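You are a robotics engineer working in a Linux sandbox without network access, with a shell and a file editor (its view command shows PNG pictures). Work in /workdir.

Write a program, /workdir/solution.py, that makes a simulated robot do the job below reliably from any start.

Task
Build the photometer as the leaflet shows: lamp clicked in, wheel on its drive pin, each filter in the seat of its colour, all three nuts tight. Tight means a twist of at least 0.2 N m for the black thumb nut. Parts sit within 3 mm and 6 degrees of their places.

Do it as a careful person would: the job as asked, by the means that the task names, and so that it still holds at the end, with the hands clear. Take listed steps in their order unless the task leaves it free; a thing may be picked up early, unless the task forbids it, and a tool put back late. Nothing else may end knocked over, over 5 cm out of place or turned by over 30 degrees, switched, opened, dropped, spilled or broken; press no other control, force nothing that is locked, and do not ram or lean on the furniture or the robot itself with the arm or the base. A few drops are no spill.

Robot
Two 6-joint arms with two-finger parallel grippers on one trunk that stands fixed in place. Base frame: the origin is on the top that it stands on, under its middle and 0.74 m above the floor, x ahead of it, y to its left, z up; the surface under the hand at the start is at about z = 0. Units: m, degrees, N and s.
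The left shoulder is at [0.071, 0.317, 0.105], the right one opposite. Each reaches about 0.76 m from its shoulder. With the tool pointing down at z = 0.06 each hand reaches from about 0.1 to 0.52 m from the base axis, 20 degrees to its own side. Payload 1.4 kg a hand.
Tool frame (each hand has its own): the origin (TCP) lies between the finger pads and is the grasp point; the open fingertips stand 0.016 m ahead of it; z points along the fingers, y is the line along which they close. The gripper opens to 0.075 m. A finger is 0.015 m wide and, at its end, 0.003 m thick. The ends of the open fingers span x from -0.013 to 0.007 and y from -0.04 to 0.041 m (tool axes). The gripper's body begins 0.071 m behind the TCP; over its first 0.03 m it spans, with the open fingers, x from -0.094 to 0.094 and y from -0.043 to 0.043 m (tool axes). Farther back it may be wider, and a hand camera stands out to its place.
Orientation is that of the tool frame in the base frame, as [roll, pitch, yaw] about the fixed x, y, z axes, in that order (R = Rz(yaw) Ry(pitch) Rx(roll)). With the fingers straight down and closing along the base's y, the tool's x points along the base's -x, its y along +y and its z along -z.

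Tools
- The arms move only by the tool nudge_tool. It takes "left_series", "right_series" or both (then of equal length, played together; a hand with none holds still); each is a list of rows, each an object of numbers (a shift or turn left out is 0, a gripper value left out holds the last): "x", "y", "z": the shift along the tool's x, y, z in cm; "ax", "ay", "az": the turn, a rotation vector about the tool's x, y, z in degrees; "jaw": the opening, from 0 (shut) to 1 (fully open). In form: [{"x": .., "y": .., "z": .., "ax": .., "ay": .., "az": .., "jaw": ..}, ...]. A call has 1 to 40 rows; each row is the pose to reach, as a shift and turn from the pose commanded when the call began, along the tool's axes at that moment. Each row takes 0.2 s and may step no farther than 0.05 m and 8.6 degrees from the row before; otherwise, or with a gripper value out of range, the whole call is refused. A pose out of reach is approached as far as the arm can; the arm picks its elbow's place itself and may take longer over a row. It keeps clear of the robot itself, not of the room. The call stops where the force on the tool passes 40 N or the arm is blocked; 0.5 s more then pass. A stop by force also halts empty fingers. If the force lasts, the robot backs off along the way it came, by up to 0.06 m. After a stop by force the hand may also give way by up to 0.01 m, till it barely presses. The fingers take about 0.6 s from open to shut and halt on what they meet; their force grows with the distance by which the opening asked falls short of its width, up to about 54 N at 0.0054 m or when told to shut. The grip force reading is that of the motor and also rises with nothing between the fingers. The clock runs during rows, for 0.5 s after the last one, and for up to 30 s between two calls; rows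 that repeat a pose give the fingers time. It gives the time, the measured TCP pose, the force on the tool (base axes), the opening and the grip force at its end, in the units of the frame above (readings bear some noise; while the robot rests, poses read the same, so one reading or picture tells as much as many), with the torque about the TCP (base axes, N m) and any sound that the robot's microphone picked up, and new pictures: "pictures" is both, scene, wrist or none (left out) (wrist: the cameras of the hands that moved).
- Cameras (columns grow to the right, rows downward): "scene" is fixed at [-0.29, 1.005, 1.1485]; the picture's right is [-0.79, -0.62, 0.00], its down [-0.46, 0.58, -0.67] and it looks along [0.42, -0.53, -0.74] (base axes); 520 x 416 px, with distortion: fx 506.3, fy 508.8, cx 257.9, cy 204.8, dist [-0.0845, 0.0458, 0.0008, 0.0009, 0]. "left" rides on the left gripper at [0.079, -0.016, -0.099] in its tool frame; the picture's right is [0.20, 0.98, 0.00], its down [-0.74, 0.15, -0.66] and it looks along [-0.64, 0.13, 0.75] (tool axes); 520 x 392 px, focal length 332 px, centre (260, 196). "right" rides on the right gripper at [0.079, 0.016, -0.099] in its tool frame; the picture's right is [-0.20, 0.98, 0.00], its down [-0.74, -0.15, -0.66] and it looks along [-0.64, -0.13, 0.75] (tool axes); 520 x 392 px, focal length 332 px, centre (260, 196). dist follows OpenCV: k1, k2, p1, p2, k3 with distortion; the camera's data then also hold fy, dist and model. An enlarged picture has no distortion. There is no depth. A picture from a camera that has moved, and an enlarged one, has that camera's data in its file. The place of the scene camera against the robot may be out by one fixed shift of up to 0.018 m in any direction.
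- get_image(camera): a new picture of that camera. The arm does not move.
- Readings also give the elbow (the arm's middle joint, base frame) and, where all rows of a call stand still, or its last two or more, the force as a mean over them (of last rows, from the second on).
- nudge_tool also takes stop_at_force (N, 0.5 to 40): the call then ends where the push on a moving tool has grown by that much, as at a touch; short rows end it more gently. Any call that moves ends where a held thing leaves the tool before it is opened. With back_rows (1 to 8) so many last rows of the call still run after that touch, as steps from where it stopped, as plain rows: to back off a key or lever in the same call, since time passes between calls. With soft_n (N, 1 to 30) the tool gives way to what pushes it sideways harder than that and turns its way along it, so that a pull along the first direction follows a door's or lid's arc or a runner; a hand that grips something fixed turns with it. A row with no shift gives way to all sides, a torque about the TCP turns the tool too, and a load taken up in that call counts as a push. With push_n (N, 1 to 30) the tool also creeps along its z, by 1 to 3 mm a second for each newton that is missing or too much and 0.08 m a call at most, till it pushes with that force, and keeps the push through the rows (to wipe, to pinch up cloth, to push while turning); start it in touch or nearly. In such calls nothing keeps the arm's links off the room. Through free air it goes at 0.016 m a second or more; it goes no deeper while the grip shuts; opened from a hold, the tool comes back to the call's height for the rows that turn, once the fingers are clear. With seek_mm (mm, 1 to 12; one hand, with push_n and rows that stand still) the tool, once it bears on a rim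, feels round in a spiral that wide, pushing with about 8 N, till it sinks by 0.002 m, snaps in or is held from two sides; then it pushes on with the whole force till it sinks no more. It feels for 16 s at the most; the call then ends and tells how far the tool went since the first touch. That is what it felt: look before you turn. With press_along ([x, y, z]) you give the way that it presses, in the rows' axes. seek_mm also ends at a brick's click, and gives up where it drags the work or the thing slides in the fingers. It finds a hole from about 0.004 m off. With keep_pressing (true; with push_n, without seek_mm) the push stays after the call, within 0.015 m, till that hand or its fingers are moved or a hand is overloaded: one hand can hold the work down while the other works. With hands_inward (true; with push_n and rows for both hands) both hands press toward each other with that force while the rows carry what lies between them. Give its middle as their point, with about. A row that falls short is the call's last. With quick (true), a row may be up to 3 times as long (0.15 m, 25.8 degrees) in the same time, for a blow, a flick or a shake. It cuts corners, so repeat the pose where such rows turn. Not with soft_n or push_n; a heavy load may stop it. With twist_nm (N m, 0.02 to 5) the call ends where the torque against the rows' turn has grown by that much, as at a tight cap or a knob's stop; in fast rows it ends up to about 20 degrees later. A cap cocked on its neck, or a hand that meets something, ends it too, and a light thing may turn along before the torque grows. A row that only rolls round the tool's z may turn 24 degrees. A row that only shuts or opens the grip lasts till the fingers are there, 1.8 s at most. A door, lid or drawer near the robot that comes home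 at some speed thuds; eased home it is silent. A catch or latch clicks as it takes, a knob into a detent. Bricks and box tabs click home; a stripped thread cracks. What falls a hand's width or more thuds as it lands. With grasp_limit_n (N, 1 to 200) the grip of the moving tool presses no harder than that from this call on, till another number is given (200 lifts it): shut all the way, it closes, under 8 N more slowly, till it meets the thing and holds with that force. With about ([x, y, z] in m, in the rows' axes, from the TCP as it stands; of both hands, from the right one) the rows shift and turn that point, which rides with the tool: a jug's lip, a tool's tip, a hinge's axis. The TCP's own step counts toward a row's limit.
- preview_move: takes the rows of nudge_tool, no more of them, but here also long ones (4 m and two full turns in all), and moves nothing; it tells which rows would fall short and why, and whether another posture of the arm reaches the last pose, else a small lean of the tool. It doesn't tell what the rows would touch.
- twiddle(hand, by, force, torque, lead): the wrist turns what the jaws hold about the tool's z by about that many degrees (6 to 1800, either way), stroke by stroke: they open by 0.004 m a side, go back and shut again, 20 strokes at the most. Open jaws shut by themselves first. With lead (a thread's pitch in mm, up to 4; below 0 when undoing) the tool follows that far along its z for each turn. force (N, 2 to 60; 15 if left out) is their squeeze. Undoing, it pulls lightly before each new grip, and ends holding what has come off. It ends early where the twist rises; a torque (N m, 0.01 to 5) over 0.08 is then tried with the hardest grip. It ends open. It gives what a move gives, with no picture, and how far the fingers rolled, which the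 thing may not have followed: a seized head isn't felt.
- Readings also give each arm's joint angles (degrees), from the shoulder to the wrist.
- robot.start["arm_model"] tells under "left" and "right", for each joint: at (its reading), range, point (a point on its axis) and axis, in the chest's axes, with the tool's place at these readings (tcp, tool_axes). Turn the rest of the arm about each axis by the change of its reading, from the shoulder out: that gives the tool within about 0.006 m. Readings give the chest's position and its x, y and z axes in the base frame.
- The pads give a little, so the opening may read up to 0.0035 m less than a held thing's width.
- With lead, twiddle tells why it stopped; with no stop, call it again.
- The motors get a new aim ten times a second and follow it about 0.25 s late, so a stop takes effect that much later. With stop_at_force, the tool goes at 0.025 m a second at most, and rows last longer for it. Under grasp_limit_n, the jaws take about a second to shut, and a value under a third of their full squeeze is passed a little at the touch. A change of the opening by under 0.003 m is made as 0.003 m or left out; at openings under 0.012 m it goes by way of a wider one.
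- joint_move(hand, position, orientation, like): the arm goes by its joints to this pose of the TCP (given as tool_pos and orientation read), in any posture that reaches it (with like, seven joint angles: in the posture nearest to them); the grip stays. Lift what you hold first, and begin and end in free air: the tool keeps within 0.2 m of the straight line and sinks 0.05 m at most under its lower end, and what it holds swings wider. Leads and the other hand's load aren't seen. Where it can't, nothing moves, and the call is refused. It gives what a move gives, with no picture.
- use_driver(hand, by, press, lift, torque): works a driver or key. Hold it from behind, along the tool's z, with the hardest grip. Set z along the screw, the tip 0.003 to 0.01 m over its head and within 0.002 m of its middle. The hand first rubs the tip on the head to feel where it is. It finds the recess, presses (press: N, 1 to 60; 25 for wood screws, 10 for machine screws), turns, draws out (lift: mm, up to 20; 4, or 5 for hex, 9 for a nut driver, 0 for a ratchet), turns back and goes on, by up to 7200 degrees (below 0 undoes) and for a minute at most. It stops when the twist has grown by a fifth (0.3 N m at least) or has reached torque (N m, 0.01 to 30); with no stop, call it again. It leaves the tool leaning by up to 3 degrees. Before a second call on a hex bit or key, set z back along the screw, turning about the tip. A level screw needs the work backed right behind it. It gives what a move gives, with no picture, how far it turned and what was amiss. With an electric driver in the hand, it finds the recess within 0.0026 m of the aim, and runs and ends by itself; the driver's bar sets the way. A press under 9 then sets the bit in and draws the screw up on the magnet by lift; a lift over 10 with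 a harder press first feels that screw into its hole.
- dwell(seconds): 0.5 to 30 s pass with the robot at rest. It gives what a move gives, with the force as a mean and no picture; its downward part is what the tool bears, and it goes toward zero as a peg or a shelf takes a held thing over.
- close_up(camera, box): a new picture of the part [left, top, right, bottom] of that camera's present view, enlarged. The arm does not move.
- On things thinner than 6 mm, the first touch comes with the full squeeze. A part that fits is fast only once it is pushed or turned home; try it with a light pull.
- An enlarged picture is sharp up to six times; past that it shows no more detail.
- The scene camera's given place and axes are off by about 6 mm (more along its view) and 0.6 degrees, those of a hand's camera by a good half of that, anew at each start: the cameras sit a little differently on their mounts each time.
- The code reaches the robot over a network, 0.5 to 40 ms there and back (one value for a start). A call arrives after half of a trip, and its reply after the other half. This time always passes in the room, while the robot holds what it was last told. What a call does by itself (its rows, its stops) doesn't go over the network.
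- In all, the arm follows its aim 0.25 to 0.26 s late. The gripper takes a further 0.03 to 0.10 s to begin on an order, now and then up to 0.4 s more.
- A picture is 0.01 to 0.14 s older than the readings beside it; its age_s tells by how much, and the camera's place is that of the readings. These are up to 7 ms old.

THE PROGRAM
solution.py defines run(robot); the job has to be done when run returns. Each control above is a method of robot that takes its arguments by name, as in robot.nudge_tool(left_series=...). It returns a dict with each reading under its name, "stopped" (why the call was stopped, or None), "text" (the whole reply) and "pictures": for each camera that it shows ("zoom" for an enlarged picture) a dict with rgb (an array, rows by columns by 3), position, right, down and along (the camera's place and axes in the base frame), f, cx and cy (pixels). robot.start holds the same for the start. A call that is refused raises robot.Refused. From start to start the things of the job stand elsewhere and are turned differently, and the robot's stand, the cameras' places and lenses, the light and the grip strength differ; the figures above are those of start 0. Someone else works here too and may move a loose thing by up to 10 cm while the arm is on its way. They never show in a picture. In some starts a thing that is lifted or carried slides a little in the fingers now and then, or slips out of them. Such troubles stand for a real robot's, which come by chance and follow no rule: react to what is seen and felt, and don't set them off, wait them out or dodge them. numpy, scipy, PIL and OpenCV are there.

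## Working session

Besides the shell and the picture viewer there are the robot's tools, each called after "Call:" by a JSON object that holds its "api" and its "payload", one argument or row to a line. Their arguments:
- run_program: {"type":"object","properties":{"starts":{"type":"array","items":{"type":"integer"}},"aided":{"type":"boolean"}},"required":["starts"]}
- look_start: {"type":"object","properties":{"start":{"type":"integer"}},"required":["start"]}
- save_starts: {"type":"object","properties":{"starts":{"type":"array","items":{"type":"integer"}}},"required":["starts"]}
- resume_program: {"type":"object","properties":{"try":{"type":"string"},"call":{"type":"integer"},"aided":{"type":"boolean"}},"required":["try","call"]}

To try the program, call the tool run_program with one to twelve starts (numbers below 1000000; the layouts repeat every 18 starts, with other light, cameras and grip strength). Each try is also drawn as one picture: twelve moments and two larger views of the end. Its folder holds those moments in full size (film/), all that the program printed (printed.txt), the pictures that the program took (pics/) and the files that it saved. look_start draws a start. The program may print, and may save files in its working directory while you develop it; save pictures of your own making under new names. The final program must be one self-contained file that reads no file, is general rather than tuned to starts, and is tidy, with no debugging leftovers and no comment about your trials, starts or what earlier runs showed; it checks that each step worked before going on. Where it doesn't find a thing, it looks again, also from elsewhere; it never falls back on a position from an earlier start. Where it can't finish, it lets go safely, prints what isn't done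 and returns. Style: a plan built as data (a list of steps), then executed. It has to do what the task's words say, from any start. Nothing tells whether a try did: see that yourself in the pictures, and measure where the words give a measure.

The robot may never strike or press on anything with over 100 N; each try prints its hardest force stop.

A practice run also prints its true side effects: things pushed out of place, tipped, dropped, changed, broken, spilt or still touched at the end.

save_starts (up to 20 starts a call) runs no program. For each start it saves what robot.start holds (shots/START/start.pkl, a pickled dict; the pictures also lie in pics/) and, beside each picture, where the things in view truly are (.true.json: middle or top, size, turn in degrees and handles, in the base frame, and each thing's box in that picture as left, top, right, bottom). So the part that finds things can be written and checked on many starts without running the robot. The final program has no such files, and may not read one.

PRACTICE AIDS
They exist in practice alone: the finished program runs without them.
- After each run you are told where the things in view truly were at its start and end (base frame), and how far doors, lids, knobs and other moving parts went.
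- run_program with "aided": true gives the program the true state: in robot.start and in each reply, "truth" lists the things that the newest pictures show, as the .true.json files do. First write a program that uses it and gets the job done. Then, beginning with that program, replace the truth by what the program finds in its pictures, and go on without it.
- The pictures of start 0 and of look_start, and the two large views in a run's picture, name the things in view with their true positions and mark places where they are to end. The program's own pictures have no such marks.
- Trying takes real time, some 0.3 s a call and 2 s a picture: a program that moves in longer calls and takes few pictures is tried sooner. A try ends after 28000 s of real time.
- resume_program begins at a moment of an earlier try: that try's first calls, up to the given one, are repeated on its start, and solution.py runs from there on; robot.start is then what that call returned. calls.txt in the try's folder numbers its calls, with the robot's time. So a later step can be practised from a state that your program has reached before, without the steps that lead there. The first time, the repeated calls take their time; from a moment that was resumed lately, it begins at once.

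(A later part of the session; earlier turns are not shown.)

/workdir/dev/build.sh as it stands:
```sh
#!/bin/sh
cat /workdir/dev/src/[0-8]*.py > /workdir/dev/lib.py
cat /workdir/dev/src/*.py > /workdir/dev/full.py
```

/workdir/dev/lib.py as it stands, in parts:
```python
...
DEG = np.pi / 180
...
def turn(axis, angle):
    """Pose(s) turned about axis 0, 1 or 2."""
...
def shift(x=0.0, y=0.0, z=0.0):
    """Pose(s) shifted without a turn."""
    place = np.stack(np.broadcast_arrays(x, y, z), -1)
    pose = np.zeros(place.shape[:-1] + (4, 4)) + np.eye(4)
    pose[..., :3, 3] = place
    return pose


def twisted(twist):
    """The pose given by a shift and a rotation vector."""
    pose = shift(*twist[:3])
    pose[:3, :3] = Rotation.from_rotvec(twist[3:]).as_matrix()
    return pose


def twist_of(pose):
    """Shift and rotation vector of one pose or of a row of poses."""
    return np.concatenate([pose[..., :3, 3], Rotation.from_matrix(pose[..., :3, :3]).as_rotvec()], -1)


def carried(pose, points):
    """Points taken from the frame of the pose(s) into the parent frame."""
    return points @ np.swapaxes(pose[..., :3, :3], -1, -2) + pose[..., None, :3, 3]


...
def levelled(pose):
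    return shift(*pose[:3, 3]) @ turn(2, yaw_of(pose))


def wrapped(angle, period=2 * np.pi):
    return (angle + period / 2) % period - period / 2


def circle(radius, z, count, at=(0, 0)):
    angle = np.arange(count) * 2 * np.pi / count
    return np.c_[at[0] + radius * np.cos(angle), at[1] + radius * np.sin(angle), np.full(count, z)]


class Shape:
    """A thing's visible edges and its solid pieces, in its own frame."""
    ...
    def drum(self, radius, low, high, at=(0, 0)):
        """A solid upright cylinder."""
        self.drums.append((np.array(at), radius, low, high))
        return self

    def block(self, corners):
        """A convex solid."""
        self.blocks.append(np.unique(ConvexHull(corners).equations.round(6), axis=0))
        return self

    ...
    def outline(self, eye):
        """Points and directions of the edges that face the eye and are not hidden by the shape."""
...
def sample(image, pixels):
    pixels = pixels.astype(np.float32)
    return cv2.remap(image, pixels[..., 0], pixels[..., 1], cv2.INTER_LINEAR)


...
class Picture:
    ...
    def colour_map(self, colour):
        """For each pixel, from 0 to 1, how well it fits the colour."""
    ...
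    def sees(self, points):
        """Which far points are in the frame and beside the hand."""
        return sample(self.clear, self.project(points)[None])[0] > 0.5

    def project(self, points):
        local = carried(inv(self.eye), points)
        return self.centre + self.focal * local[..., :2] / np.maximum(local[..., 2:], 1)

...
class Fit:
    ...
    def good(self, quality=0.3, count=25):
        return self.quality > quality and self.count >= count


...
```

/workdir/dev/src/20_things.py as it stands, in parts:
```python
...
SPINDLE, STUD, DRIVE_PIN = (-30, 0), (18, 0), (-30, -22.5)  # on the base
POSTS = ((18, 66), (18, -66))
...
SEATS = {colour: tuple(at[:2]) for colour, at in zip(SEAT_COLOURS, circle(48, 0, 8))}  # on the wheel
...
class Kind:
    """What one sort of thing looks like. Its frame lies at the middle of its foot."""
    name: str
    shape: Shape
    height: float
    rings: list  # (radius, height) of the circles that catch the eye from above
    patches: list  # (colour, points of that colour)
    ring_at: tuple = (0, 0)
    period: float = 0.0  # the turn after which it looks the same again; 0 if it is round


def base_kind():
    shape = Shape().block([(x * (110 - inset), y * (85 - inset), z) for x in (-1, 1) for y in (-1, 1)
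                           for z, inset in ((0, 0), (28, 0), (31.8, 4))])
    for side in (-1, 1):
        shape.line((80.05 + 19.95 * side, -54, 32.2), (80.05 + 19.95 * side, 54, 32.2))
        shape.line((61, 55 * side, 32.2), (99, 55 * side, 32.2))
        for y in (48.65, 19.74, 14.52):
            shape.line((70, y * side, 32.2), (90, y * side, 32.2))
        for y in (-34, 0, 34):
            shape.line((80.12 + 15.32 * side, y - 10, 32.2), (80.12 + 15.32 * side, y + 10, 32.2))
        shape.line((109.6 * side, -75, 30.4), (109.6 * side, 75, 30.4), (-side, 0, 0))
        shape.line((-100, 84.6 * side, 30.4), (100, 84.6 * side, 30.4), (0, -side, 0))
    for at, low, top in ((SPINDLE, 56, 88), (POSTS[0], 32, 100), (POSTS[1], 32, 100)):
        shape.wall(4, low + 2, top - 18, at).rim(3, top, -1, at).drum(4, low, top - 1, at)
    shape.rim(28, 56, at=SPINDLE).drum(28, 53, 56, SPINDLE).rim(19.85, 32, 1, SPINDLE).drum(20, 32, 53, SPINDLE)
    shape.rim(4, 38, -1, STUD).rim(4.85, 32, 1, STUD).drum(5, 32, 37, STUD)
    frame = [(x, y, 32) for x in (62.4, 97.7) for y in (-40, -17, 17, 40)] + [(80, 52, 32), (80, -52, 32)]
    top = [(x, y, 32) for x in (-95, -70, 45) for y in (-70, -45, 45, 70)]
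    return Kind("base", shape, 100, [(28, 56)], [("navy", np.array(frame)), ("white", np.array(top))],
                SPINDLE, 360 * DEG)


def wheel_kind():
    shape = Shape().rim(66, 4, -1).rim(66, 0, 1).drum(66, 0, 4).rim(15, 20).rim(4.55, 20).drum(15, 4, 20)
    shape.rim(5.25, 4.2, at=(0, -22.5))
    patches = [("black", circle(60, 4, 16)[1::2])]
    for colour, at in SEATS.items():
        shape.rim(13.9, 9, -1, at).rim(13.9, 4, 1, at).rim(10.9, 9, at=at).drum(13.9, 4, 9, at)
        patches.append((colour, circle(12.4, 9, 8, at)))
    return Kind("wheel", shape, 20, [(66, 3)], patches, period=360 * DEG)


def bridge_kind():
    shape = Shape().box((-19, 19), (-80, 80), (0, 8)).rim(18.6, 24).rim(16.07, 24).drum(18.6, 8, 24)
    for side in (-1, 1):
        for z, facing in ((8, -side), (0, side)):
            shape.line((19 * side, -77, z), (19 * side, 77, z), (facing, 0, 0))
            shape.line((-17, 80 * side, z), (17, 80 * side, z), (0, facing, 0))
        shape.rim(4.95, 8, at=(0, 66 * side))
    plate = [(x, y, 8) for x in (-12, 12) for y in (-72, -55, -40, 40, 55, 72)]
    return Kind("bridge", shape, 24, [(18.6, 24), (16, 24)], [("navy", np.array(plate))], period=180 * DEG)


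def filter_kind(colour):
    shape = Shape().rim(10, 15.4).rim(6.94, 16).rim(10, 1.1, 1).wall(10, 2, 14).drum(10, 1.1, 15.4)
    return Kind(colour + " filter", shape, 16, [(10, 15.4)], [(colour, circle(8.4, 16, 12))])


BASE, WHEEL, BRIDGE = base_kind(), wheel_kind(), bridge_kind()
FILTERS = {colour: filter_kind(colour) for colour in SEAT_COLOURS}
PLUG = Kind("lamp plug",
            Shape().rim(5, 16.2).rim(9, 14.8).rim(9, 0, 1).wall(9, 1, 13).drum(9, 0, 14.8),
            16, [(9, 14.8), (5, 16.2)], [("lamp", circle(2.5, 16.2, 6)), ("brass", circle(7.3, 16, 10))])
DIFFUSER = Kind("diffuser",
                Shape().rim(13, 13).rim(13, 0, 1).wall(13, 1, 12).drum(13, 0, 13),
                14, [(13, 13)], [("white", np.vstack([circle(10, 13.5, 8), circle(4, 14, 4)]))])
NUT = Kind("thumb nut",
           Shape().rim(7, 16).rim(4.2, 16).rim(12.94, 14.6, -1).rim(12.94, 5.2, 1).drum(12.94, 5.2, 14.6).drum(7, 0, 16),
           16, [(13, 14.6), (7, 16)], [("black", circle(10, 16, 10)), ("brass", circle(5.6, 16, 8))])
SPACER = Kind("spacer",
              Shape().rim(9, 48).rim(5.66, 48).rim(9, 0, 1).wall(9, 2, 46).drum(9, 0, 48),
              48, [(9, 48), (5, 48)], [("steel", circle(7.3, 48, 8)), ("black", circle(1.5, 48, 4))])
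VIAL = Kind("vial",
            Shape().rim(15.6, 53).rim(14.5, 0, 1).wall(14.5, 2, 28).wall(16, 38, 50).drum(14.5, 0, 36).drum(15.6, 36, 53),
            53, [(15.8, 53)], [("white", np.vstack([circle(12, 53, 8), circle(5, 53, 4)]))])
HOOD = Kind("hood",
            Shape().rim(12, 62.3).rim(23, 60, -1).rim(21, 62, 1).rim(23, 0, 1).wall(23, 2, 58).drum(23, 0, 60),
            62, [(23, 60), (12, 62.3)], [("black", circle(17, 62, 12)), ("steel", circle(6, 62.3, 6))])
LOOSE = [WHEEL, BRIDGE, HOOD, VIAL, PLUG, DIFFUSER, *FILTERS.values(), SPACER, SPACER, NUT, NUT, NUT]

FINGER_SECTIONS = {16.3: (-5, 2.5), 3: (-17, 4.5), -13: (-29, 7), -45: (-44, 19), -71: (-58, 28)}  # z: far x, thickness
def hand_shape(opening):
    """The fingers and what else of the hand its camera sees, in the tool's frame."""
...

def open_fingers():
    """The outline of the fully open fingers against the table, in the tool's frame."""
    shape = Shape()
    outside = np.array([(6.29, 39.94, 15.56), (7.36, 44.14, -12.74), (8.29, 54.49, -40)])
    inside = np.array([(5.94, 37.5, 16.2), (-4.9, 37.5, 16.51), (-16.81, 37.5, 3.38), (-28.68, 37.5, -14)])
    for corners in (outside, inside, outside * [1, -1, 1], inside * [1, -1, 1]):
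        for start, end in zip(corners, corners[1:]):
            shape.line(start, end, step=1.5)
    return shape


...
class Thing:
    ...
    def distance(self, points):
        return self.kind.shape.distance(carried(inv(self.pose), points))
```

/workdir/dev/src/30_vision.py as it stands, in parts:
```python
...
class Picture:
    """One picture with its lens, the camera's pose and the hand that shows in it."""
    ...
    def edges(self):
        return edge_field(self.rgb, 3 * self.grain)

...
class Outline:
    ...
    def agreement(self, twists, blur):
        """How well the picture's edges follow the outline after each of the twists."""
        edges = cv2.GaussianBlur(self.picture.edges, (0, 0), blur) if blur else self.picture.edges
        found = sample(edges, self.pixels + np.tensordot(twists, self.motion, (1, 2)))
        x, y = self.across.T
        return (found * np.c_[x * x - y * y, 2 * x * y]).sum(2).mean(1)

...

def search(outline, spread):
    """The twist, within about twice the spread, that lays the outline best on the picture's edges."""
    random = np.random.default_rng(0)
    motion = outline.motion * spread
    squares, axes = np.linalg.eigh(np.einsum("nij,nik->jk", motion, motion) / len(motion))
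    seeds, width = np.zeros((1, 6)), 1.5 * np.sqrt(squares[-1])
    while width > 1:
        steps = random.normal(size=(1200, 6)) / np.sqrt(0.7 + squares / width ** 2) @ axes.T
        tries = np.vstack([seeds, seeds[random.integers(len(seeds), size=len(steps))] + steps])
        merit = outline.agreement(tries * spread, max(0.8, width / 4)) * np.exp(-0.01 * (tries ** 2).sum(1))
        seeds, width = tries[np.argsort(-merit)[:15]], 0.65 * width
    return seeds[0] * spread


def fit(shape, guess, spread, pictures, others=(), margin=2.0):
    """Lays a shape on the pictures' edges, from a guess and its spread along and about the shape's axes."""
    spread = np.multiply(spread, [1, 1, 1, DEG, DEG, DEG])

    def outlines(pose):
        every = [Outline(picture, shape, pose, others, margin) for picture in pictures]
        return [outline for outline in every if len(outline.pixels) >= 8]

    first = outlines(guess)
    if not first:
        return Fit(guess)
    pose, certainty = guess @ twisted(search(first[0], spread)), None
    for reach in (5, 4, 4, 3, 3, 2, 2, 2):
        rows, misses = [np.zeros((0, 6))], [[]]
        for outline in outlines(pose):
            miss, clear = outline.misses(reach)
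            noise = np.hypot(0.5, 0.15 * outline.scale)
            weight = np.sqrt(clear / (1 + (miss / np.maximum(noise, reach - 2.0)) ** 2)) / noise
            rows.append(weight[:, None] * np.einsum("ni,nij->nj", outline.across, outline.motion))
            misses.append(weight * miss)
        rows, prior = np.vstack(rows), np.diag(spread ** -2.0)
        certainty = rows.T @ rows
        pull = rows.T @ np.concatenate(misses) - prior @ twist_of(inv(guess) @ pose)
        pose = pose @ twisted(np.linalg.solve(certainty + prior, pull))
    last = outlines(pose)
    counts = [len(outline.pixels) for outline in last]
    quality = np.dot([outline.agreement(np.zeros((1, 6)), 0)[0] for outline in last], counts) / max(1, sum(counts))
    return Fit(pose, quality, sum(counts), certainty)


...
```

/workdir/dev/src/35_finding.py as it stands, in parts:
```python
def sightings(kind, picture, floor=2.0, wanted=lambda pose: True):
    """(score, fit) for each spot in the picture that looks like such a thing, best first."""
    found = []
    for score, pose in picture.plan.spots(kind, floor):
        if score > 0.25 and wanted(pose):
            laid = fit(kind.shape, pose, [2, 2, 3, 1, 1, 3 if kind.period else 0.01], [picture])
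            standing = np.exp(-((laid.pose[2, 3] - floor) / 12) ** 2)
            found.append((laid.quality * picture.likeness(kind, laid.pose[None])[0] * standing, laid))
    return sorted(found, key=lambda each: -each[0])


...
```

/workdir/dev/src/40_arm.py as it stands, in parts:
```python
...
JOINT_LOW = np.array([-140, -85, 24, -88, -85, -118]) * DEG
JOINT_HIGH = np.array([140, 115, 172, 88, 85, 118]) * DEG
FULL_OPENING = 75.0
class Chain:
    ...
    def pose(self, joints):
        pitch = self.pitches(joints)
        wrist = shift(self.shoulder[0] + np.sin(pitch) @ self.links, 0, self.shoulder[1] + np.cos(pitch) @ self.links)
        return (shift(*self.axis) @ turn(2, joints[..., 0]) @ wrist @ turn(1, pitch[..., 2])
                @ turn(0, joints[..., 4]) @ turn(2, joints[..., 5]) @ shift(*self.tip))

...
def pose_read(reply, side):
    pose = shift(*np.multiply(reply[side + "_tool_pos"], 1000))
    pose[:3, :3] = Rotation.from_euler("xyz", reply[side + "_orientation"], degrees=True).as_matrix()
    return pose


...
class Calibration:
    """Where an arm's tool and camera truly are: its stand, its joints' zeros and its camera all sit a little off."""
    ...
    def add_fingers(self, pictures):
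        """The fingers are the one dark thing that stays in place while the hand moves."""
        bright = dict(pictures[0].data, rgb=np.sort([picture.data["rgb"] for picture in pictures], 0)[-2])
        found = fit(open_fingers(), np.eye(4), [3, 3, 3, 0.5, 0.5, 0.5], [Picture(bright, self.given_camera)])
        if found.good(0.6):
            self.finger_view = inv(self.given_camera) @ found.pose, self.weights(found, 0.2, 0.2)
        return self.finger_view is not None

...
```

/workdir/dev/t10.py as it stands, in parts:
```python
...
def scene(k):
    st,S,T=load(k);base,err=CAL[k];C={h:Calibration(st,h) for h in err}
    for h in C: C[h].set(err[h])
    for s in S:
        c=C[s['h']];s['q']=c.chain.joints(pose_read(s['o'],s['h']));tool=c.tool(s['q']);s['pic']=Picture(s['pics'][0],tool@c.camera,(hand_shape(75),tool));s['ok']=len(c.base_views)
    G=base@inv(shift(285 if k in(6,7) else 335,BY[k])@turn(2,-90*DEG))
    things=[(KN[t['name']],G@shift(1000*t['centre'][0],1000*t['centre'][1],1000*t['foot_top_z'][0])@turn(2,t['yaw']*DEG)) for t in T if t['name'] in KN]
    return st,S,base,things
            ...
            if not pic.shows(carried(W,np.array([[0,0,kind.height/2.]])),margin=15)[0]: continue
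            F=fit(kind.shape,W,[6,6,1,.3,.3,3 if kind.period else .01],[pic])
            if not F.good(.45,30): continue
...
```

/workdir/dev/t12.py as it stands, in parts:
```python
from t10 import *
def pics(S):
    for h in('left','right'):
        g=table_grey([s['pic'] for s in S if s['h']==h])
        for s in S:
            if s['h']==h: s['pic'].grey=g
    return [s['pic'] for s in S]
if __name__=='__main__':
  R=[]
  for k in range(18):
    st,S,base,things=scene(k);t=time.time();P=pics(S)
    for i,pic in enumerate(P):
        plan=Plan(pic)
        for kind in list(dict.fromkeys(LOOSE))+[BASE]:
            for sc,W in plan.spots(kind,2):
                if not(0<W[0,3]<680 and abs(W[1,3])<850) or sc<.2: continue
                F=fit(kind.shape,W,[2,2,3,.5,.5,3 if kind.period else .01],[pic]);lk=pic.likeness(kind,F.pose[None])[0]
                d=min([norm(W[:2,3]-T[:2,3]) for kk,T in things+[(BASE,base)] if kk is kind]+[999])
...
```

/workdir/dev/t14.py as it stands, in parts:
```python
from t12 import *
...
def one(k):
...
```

```bash
cd /workdir/dev
python3 - <<'E'
from t12 import *
for k in range(18):
    st,S,base,things=scene(k);P=pics(S);acc=0
    for p in P:
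        if not p.sees(carried(base,circle(30,56,8,SPINDLE))).all() or norm(p.eye[:3,3]-base[:3,3])>560: continue
        F=fit(BASE.shape,base,[3,3,3,1,1,1],[p])
        if F.good(.6,100): acc=acc+sample(p.colour_map('brass'),p.project(carried(F.pose,circle(22.5,60,120,SPINDLE)))[None])[0]
    print(k,round(np.angle((acc**2*np.exp(1j*np.arange(120)*3*DEG)).sum())/DEG),end='; ')
E
```

```text
0 -90; 1 -90; 2 -90; 3 -90; 4 -90; 5 -90; 6 -91; 7 -90; 8 -90; 9 -91; 10 -89; 11 -90; 12 -90; 13 -89; 14 -90; 15 -90; 16 -90; 17 -90; 
```

```bash
cd /workdir/dev; python3 - <<'E'
s=open('src/30_vision.py').read()
s=s.replace("    motion = outline.motion * spread\n","    motion = outline.motion @ spread\n")
s=s.replace("outline.agreement(tries * spread,","outline.agreement(tries @ spread.T,").replace("return seeds[0] * spread","return spread @ seeds[0]")
s=s.replace('''    """Lays a shape on the pictures' edges, from a guess and its spread along and about the shape's axes."""
    spread = np.multiply(spread, [1, 1, 1, DEG, DEG, DEG])

''','''    """Lays a shape on the pictures' edges, from a guess and the slack that it has."""
''')
s=s.replace("np.diag(spread ** -2.0)","inv(spread @ spread.T)")
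s=s.replace('''def search(outline, spread):''','''def slack(shifts, turns, frame=np.eye(4)):
    """The twists by which a guess may be off: millimetres along and degrees about the axes of a frame."""
    axes = frame[:3, :3]
    twists = np.block([[axes, np.cross(frame[:3, 3], axes.T).T], [np.zeros((3, 3)), axes]])
    return twists * np.r_[np.broadcast_to(shifts, 3), np.broadcast_to(turns, 3) * DEG]


def search(outline, spread):''')
open('src/30_vision.py','w').write(s)
s=open('src/35_finding.py').read()
s=s.replace("[2, 2, 3, 1, 1, 3 if kind.period else 0.01]","slack((2, 2, 3), (1, 1, 3))")
open('src/35_finding.py','w').write(s)
s=open('src/40_arm.py').read()
s=s.replace("[3, 3, 3, 0.5, 0.5, 0.5]","slack(3, 0.5)")
open('src/40_arm.py','w').write(s)

s=open('src/20_things.py').read()
s=s.replace('''    height: float
    rings: list  # (radius, height) of the circles that catch the eye from above
    patches: list  # (colour, points of that colour)
''','''    radius: float
    height: float
    rings: list = ()  # (radius, height) of the circles that catch the eye from above
    patches: list = ()  # (colour, points of that colour)
    grip: tuple = ()  # its width where it is gripped, and the fingertips' height above its foot
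''')
s=s.replace('''Kind("base", shape, 100, [(28, 56)], [("navy", np.array(frame)), ("white", np.array(top))],
                SPINDLE, 360 * DEG)''','''Kind("base", shape, 140, 100, [(28, 56)], [("navy", np.array(frame)), ("white", np.array(top))],
                ring_at=SPINDLE, period=360 * DEG)''')
s=s.replace('Kind("wheel", shape, 20, [(66, 3)], patches, period','Kind("wheel", shape, 66, 20, [(66, 3)], patches, (30, 8), period')
s=s.replace('Kind("bridge", shape, 24, [(18.6, 24), (16, 24)], [("navy", np.array(plate))], period','Kind("bridge", shape, 82, 24, [(18.6, 24), (16, 24)], [("navy", np.array(plate))], (37.2, 12),\n                period')
s=s.replace('shape, 16, [(10, 15.4)], [(colour, circle(8.4, 16, 12))])','shape, 10, 16, [(10, 15.4)], [(colour, circle(8.4, 16, 12))], (20, 6.5))')
s=s.replace('16, [(9, 14.8), (5, 16.2)], [("lamp", circle(2.5, 16.2, 6)), ("brass", circle(7.3, 16, 10))])','9, 16, [(9, 14.8), (5, 16.2)], [("lamp", circle(2.5, 16.2, 6)), ("brass", circle(7.3, 16, 10))], (18, 4))')
s=s.replace('14, [(13, 13)], [("white", np.vstack([circle(10, 13.5, 8), circle(4, 14, 4)]))])','13, 14, [(13, 13)], [("white", np.vstack([circle(10, 13.5, 8), circle(4, 14, 4)]))], (26, 3.5))')
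s=s.replace('16, [(13, 14.6), (7, 16)], [("black", circle(10, 16, 10)), ("brass", circle(5.6, 16, 8))])','13, 16, [(13, 14.6), (7, 16)], [("black", circle(10, 16, 10)), ("brass", circle(5.6, 16, 8))], (26, 4.5))')
s=s.replace('48, [(9, 48), (5, 48)], [("steel", circle(7.3, 48, 8)), ("black", circle(1.5, 48, 4))])','9, 48, [(9, 48), (5, 48)], [("steel", circle(7.3, 48, 8)), ("black", circle(1.5, 48, 4))], (18, 32))')
s=s.replace('53, [(15.8, 53)], [("white", np.vstack([circle(12, 53, 8), circle(5, 53, 4)]))])','16, 53, [(15.8, 53)], [("white", np.vstack([circle(12, 53, 8), circle(5, 53, 4)]))], (32, 37))')
s=s.replace('62, [(23, 60), (12, 62.3)], [("black", circle(17, 62, 12)), ("steel", circle(6, 62.3, 6))])','23, 62, [(23, 60), (12, 62.3)], [("black", circle(17, 62, 12)), ("steel", circle(6, 62.3, 6))], (46, 42))')
s=s.replace('''LOOSE = [WHEEL, BRIDGE, HOOD, VIAL, PLUG, DIFFUSER, *FILTERS.values(), SPACER, SPACER, NUT, NUT, NUT]
''','''POLE = Kind("camera pole", Shape().drum(52, 0, 50).drum(42, 0, 110).drum(35, 0, 200, (-25, 0)).drum(45, 0, 500, (-65, 0)),
            110, 500)
SHOULDER = Kind("shoulder", Shape().drum(55, 0, 350), 55, 350)
''')
s=s.replace('''def open_fingers():''','''def hand_points(opening, side):
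    """Points all over the hand, in the tool's frame."""
    heights, sections = list(FINGER_SECTIONS)[::-1], np.array(list(FINGER_SECTIONS.values()))[::-1]
    points = []
    for z in (16.3, 12, 8, 3, -2, -8, -13, -21, -29, -37, -45, -58, -71):
        far, thickness = (np.interp(z, heights, column) for column in sections.T)
        points += [(x, sign * (opening / 2 + y), z) for x in np.linspace(far, 7, 4 if z > 0 else 6)
                   for y in (0, thickness) for sign in (-1, 1)]
    points += [(x, y, z) for x in np.linspace(-94, 10, 8) for y in np.linspace(-43, 43, 7) for z in (-71, -101)]
    camera = np.array([84, -16 if side == "left" else 16, -103])
    points += [camera + (x, y, z) for x in (-15, 15) for y in (-15, 0, 15) for z in (-15, 15)]
    return np.vstack([points, np.linspace(camera, (-10, 0, -140), 6)]
                     + [circle(36, z, 8, (-44, 0)) for z in (-140, -180)])


def open_fingers():''')
open('src/20_things.py','w').write(s)
E
cat > src/45_moves.py <<'E'


class Trouble(Exception):
    """Something went wrong that another attempt may mend."""


def clearance(points, things):
    """For each row of points, how far each point is from the table and the things, up to 40."""
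    gaps = np.minimum(points[..., 2], 40)
    for thing in things:
        offset = points - thing.place
        near = (offset[..., 2] < thing.kind.height + 40) & (norm(offset[..., :2], axis=-1) < thing.kind.radius + 40)
        if near.any():
            gaps[near] = np.minimum(gaps[near], thing.distance(points[near]))
    return gaps


def joint_room(joints):
    """How far the joint that is nearest to a limit is from it."""
    return np.minimum(joints - JOINT_LOW, JOINT_HIGH - joints).min(-1)


class Arm:
    """One arm: its moves between true poses, its fingers and its camera."""
    TUCKED = np.array([-10, 75, 80, 0]) * DEG  # the four middle joints with the hand high up

    def __init__(self, robot, side):
        self.robot, self.side, self.reply = robot, side, robot.start
        self.calibration = Calibration(robot.start, side)
        self.chain = self.calibration.chain
        self.aim = pose_read(self.reply, side)  # what the last order comes to in free air, as it would be read
        self.grey = None
        self.held = None  # a thing with its pose in the tool's frame

    @property
    def joints(self):
        return self.chain.joints(pose_read(self.reply, self.side))

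    @property
    def tool(self):
        return self.calibration.tool(self.joints)

    @property
    def opening(self):
        return 1000 * self.reply[self.side + "_opening"]

    def posture(self, *degrees):
        """Joint angles, given for the right arm and mirrored for the left."""
        return np.multiply(degrees, DEG) * ([-1, 1, 1, 1, -1, -1] if self.side == "left" else 1)

    def play(self, joints, opening=None, touching=False, **options):
        """Runs one row for each set of joint angles.

        In free air the rows start from where the arm is, which takes up its lag; in touch, from the last order.
        """
        poses = self.chain.pose(np.array(joints))
        origin = self.aim if touching else pose_read(self.reply, self.side)
        for first in range(0, len(poses), 40):
            twists = twist_of(inv(origin) @ poses[first:first + 40]) / [10, 10, 10, DEG, DEG, DEG]
            rows = [dict(zip(("x", "y", "z", "ax", "ay", "az"), row)) for row in twists.tolist()]
            if opening is not None:
                for row, width in zip(rows, np.broadcast_to(opening, len(poses))[first:]):
                    row["jaw"] = float(np.clip(width / FULL_OPENING, 0, 1))
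            self.reply = self.robot.nudge_tool(**{self.side + "_series": rows}, **options)
            origin = self.aim = poses[first:first + 40][-1]
            if self.reply["stopped"]:
                self.aim = pose_read(self.reply, self.side)
                return False
        return True

    def between(self, start, end, stride=45):
        """Joint angles from the start to the end, in steps that a row may take."""
        probe = self.chain.pose(np.linspace(start, end, 13))
        steps = twist_of(inv(probe[:-1]) @ probe[1:])
        count = 12 * max(norm(steps[:, :3], axis=1).max() / stride, norm(steps[:, 3:], axis=1).max() / (8.2 * DEG))
        return list(np.linspace(start, end, int(count) + 2)[1:])

    def line(self, start, end, stride):
        """Joint angles that take the tool along a straight line."""
        twist = twist_of(inv(start) @ end)
        count = int(max(norm(twist[:3]) / stride, norm(twist[3:]) / (6 * DEG))) + 1
        return self.calibration.joints(np.array([start @ twisted(twist * (i + 1) / count) for i in range(count)]))

    def move(self, goal, stride=12, opening=None):
        """A short straight move through free air."""
        joints = self.line(self.tool, goal, stride)
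        if joint_room(joints).min() < -2 * DEG:
            raise Trouble("a pose is out of reach")
        if not self.play([*joints, joints[-1]], opening):
            raise Trouble(f"a move was stopped: {self.reply['stopped']}")

    def settle(self, goal, tolerance=0.8, point=(0, 0, 12), tries=5):
        """Moves, and corrects for the lag, till a point that rides with the tool is where the goal has it."""
        for _ in range(tries):
            self.move(goal)
            miss = twist_of(inv(goal @ shift(*point)) @ self.tool @ shift(*point))
            if norm(miss[:3]) < tolerance and norm(miss[3:]) < 1.2 * DEG:
                break
        return norm(miss[:3])

    def rest(self):
        """Waits till the joints have stopped creeping."""
        for _ in range(4):
            before = self.joints
            self.reply = self.robot.dwell(seconds=0.5)
            if abs(self.joints - before).max() < 0.15 * DEG:
                break

    def set_fingers(self, opening, **options):
        self.play([self.joints], opening, **options)

    def gaps(self, tools, things, opening, with_held=True):
        """For each tool pose, the least room round the hand beyond what its errors ask for."""
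        points = hand_points(opening, self.side)
        if self.held and with_held:
            points = np.vstack([points, carried(self.held.pose, self.held.kind.shape.edges[::3, 0])])
        return (clearance(carried(tools, points), things) - 0.06 * norm(points - [0, 0, 12], axis=1)).min(-1)

    def raised(self, tool, height):
        """Joint angles for the tool that much higher, leaning outward as little as the wrist allows."""
        place = tool[:3, 3]
        frame = shift(*place) @ turn(2, np.arctan2(*(place[:2] - self.chain.axis)[::-1]))
        joints = self.calibration.joints(shift(z=height) @ frame @ turn(1, -np.arange(0, 50, 2) * DEG) @ inv(frame) @ tool)
        return np.clip(joints[np.minimum(joint_room(joints), DEG).argmax()], JOINT_LOW, JOINT_HIGH)

    def travel(self, goal, things, opening=None):
        """Goes to these joint angles by the lowest way that keeps clear of the things."""
        ends, ways = (self.joints, goal), []
        width = max(self.opening, opening or 0)
        tools = self.calibration.tool(np.array(ends))
        wanted = min(15, self.gaps(tools, things, width).min() - 1)
        for height, tuck, unroll in ((0, 0, 0), (30, 0, 0), (60, 0, 0), (40, 0.3, 0), (60, 0.6, 0), (60, 1, 0), (60, 1, 1)):
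            up = np.array([self.raised(tool, height) for tool in tools])
            high = up + np.c_[[0, 0], tuck * (self.TUCKED - up[:, 1:5]), -unroll * up[:, 5]]
            corners = [ends[0], *([up[0]] * (height > 0)), *(list(high) * (tuck > 0)), *([up[1]] * (height > 0)), goal]
            dense = sum((self.between(a, b, 10) for a, b in zip(corners, corners[1:])), [])
            ways.append((self.gaps(self.calibration.tool(np.array(dense)), things, width).min(), corners))
            if ways[-1][0] >= wanted:
                break
        gap, corners = max(ways, key=lambda way: way[0])
        if gap < min(0, wanted):
            raise Trouble("no way is clear")
        stride = 30 if self.held else 45
        rows = sum((self.between(a, b, stride) + [b] for a, b in zip(corners, corners[1:])), [])
        if not self.play(rows + [goal], opening):
            raise Trouble(f"a move was stopped: {self.reply['stopped']}")

    def picture(self, data, joints=None, opening=None):
        tool = self.tool if joints is None else self.calibration.tool(joints)
        hand = hand_shape(self.opening if opening is None else opening)
        return Picture(data, tool @ self.calibration.camera, (hand, tool), self.grey)

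    def look(self):
        return self.picture(self.robot.get_image(camera=self.side)["pictures"][self.side])

    def close_up(self, wide, points):
        """An enlarged picture of the part of the wide one that holds the points."""
        pixels = wide.project(points)
        half = max(44, *(np.ptp(pixels, axis=0) / 2 + 10) * (1, 4 / 3)) * np.array([1, 0.75])
        half = np.minimum(half, wide.size / 2 - 1)
        middle = np.clip((pixels.min(0) + pixels.max(0)) / 2, half, wide.size - half)
        box = np.r_[middle - half, middle + half].astype(int).tolist()
        return self.picture(self.robot.close_up(camera=self.side, box=box)["pictures"]["zoom"])
E
cat > src/50_plan.py <<'E'


# ------------------------------------------------------------------ the plan

@dataclass(eq=False)
class Step:
    """One part and where it goes."""
    kind: Kind
    guide: Kind  # the piece of the photometer on which its place lies
    at: tuple  # where its foot comes to lie on the guide
    travel: float  # how far it slides down from the first touch
    fastening: str = "rest"  # or "click" or "screw"


PLAN = [
    Step(PLUG, BASE, (*STUD, 32), 6, "click"),
    Step(DIFFUSER, BASE, (*STUD, 36), 12),
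    Step(WHEEL, BASE, (*SPINDLE, 56), 32),
    Step(NUT, WHEEL, (0, 0, 20), 12, "screw"),
    *[Step(FILTERS[colour], WHEEL, (*at, 4), 5) for colour, at in SEATS.items()],
    *[Step(SPACER, BASE, (*at, 32), 68) for at in POSTS],
    Step(BRIDGE, BASE, (*STUD, 80), 20),
    *[Step(NUT, BASE, (*at, 88), 12, "screw") for at in POSTS],
    Step(VIAL, BRIDGE, (0, 0, 8), 16),
    Step(HOOD, BRIDGE, (0, 0, 8), 53),
]


# --------------------------------------------------------------------- grips

TILTS = np.arange(-40, 41, 5) * DEG  # about the line along which the fingers close; above zero the camera sinks
HEADINGS = np.arange(0, 360, 10) * DEG
STROKE = 35 * DEG  # how far the hand turns a nut to either side of its heading
PLAY = 8  # room between each finger and a part that it is about to take


def grip_poses(kind):
    """The tool in the frame of a standing part that it holds, for each tilt and heading."""
    poses = turn(0, np.pi) @ turn(1, TILTS) @ shift(z=-12)
    lowest = carried(poses, np.array([(-5, 0, 16.3), (6.3, 0, 16.3)]))[..., 2].min(1)
    return turn(2, HEADINGS) @ (shift(z=kind.grip[1] - lowest) @ poses)[:, None]


def effort(arm, pose, kind, lift, opening, things, stroke=0.0):
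    """For each tilt and heading, how awkward it is to hold the part at the pose and up to the lift above it."""
    grips = grip_poses(kind)
    moves = [shift(z=height) @ pose @ turn(2, angle) for height, angle in
             [(0, 0), (lift / 2, 0), (lift, 0)] + [(z, a) for z in (0, 12) for a in (-stroke, stroke) if stroke]]
    tools = np.stack([move @ grips for move in moves], 2)
    room = joint_room(arm.calibration.joints(tools)).min(2) / DEG
    cost, able = np.full(room.shape, np.inf), room > 1.5
    if able.any():
        gap = arm.gaps(tools[able], things, opening, with_held=False).min(1)
        reach = carried(tools[able][:, 0], hand_points(opening, arm.side)[::4])[..., 0].max(1)
        beyond = np.maximum(reach - max(480, pose[0, 3] + 20), 0)
        cost[able] = np.where(gap > 0.5, 4 / room[able] + 6 / (np.maximum(gap, 0) + 1) + beyond / 25, np.inf)
    return cost


@dataclass
class Carry:
    """How one arm takes a part from where it stands to where it goes."""
    arm: Arm
    grip: np.ndarray  # the tool in the part's frame
    spin: float  # the turn about its own axis that the part gets beyond that of its place
    cost: float


def best_carry(arm, kind, taking, putting):
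    """The easiest carry, given the effort at both ends."""
    apart = HEADINGS[None] - HEADINGS[:, None]
    allowed = abs(wrapped(apart, kind.period)) < DEG if kind.period else np.ones(apart.shape, bool)
    cost = (taking[:, :, None] + putting[:, None, :] + np.where(allowed, 0, np.inf)
            + (TILTS[:, None, None] / (20 * DEG)) ** 2)
    tilt, first, second = np.unravel_index(cost.argmin(), cost.shape)
    return Carry(arm, grip_poses(kind)[tilt, first], apart[first, second], cost.min())
E
sh build.sh; cat > t16.py <<'E'
from t10 import *
class R: pass
for k in range(18):
    st,S,base,things=scene(k);r=R();r.start=st;arms=[Arm(r,h) for h in('left','right')];t=time.time()
    loose=[Thing(kk,levelled(T)) for kk,T in things];pl=[l for l in loose if l.kind is PLUG][0];sp=[l for l in loose if l.kind is SPACER];df=[l for l in loose if l.kind is DIFFUSER][0]
    u=(sp[0].place-df.place);u=u/norm(u)*50
    loose=[l for l in loose if l.kind is not NUT]+[Thing(NUT,shift(*(pl.place+u*i))) for i in(1,2,3)]
    built=[Thing(BASE,base)];fixed=[Thing(POLE,np.eye(4))]+[Thing(SHOULDER,shift(*a.chain.axis)) for a in arms];line=f'{k:2}'
    for step in PLAN:
        th=[l for l in loose if l.kind is step.kind][0];loose.remove(th);target=[b for b in built if b.kind is step.guide][0].pose@shift(*step.at);room=loose+built+fixed;w=step.kind.grip[0]
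        ef=[(effort(a,th.pose,step.kind,25,w+2*PLAY,room),effort(a,target,step.kind,step.travel+12,w+8,room,STROKE*(step.fastening=='screw'))) for a in arms]
        c=min((best_carry(a,step.kind,*e) for a,e in zip(arms,ef)),key=lambda c:c.cost)
        line+=f" {step.kind.name[:3]}:"+(f"{c.arm.side[0]}{np.arcsin(c.grip[2,0])/-DEG:.0f}" if c.cost<99 else 'X'+''.join('%d%d'%(e[0].min()<99,e[1].min()<99) for e in ef))
        built.append(Thing(step.kind,target))
    print(line,f'{time.time()-t:.0f}s')
E
sed -i 's/\[6,6,1,.3,.3,3 if kind.period else .01\]/slack((6,6,1),(.3,.3,3))/' t10.py; python3 t16.py
```

```text
 0 lam:l-0 dif:l-5 whe:l-0 thu:l-0 red:l5 ora:l5 yel:l5 gre:l5 tea:l5 blu:l5 pur:l5 whi:l5 spa:l15 spa:l20 bri:r-30 thu:l10 thu:l-0 via:l-25 hoo:l15 15s
 1 lam:r-5 dif:r-0 whe:l-10 thu:r5 red:r-5 ora:r-10 yel:l-10 gre:r5 tea:l-5 blu:r5 pur:r5 whi:l-10 spa:r15 spa:r10 bri:r5 thu:r10 thu:r5 via:r-10 hoo:r15 18s
 2 lam:r-0 dif:r-5 whe:l5 thu:r15 red:l5 ora:l-0 yel:l5 gre:l5 tea:l5 blu:l5 pur:l5 whi:l5 spa:r20 spa:r15 bri:r-10 thu:r20 thu:r10 via:r20 hoo:l20 18s
 3 lam:l-0 dif:l-0 whe:l-0 thu:l5 red:l5 ora:l5 yel:l5 gre:l5 tea:l5 blu:l5 pur:l5 whi:l5 spa:l15 spa:l10 bri:l30 thu:l10 thu:l-0 via:r40 hoo:l-30 17s
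 4 lam:r-0 dif:r-5 whe:l-10 thu:r10 red:l-5 ora:l-5 yel:l-5 gre:l5 tea:l5 blu:l5 pur:l5 whi:l5 spa:r-15 spa:r10 bri:r20 thu:r15 thu:r5 via:r-15 hoo:l25 18s
 5 lam:r-0 dif:r-0 whe:l15 thu:r5 red:r5 ora:r-5 yel:l-10 gre:r5 tea:l-5 blu:r5 pur:r5 whi:r-5 spa:r15 spa:r10 bri:r5 thu:r10 thu:r5 via:r-10 hoo:l35 19s
 6 lam:l-0 dif:l-0 whe:l5 thu:l5 red:l5 ora:l5 yel:l5 gre:l5 tea:l5 blu:l5 pur:l5 whi:l5 spa:l10 spa:l15 bri:l-0 thu:l5 thu:l-0 via:l10 hoo:l15 18s
 7 lam:r-5 dif:r-5 whe:l5 thu:r10 red:l5 ora:l5 yel:l5 gre:l5 tea:l5 blu:l5 pur:l5 whi:l5 spa:r15 spa:r10 bri:l10 thu:r10 thu:r5 via:r15 hoo:l20 21s
 8 lam:r-0 dif:r-0 whe:r5 thu:r5 red:r5 ora:r5 yel:r5 gre:r5 tea:r5 blu:r5 pur:r5 whi:r5 spa:r10 spa:r10 bri:r5 thu:r5 thu:r5 via:r-25 hoo:r25 18s
 9 lam:r-0 dif:r-0 whe:l-15 thu:r5 red:r-5 ora:r-10 yel:l-15 gre:r-5 tea:l-5 blu:l-5 pur:l-5 whi:l-5 spa:r20 spa:r10 bri:r5 thu:r10 thu:r5 via:r-10 hoo:l35 17s
10 lam:r-0 dif:r-0 whe:r-15 thu:r5 red:r5 ora:r5 yel:r5 gre:r5 tea:r5 blu:r5 pur:r5 whi:r5 spa:r20 spa:r10 bri:r5 thu:r5 thu:r5 via:r10 hoo:r40 18s
11 lam:l-0 dif:l-0 whe:l-0 thu:l5 red:l5 ora:l5 yel:l5 gre:l5 tea:l5 blu:l5 pur:l5 whi:l5 spa:l10 spa:l10 bri:l10 thu:l5 thu:l5 via:r40 hoo:l25 18s
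12 lam:r-0 dif:r-0 whe:l20 thu:r5 red:r-10 ora:l-15 yel:l-10 gre:r-5 tea:l-5 blu:l-5 pur:l-5 whi:l-10 spa:r20 spa:r10 bri:r20 thu:r10 thu:r5 via:r10 hoo:l35 17s
13 lam:l-0 dif:l-0 whe:X1100 thu:l5 red:l5 ora:l5 yel:l5 gre:l5 tea:l5 blu:l5 pur:l5 whi:l5 spa:l15 spa:l10 bri:l-0 thu:l5 thu:l5 via:X0110 hoo:l15 16s
14 lam:r-0 dif:r-0 whe:l-15 thu:r5 red:r-5 ora:r-10 yel:l-10 gre:r-5 tea:l-5 blu:l-5 pur:l-5 whi:l-5 spa:r15 spa:r10 bri:r-5 thu:r10 thu:r5 via:r-10 hoo:l35 18s
15 lam:r-0 dif:r-5 whe:l5 thu:r10 red:l-5 ora:l-5 yel:l-5 gre:l5 tea:l5 blu:l5 pur:l5 whi:l5 spa:r-15 spa:r10 bri:r-10 thu:r15 thu:r5 via:r15 hoo:l25 16s
16 lam:l-0 dif:l-0 whe:l5 thu:l5 red:l5 ora:l5 yel:l5 gre:l5 tea:l5 blu:l5 pur:l5 whi:l5 spa:l15 spa:l-10 bri:l10 thu:l5 thu:l-0 via:l10 hoo:l-20 17s
17 lam:l-0 dif:l-0 whe:l5 thu:l-0 red:l5 ora:l5 yel:l5 gre:l5 tea:l5 blu:l5 pur:l5 whi:l5 spa:l15 spa:l-15 bri:l-0 thu:l10 thu:l-5 via:l-20 hoo:l15 18s
```

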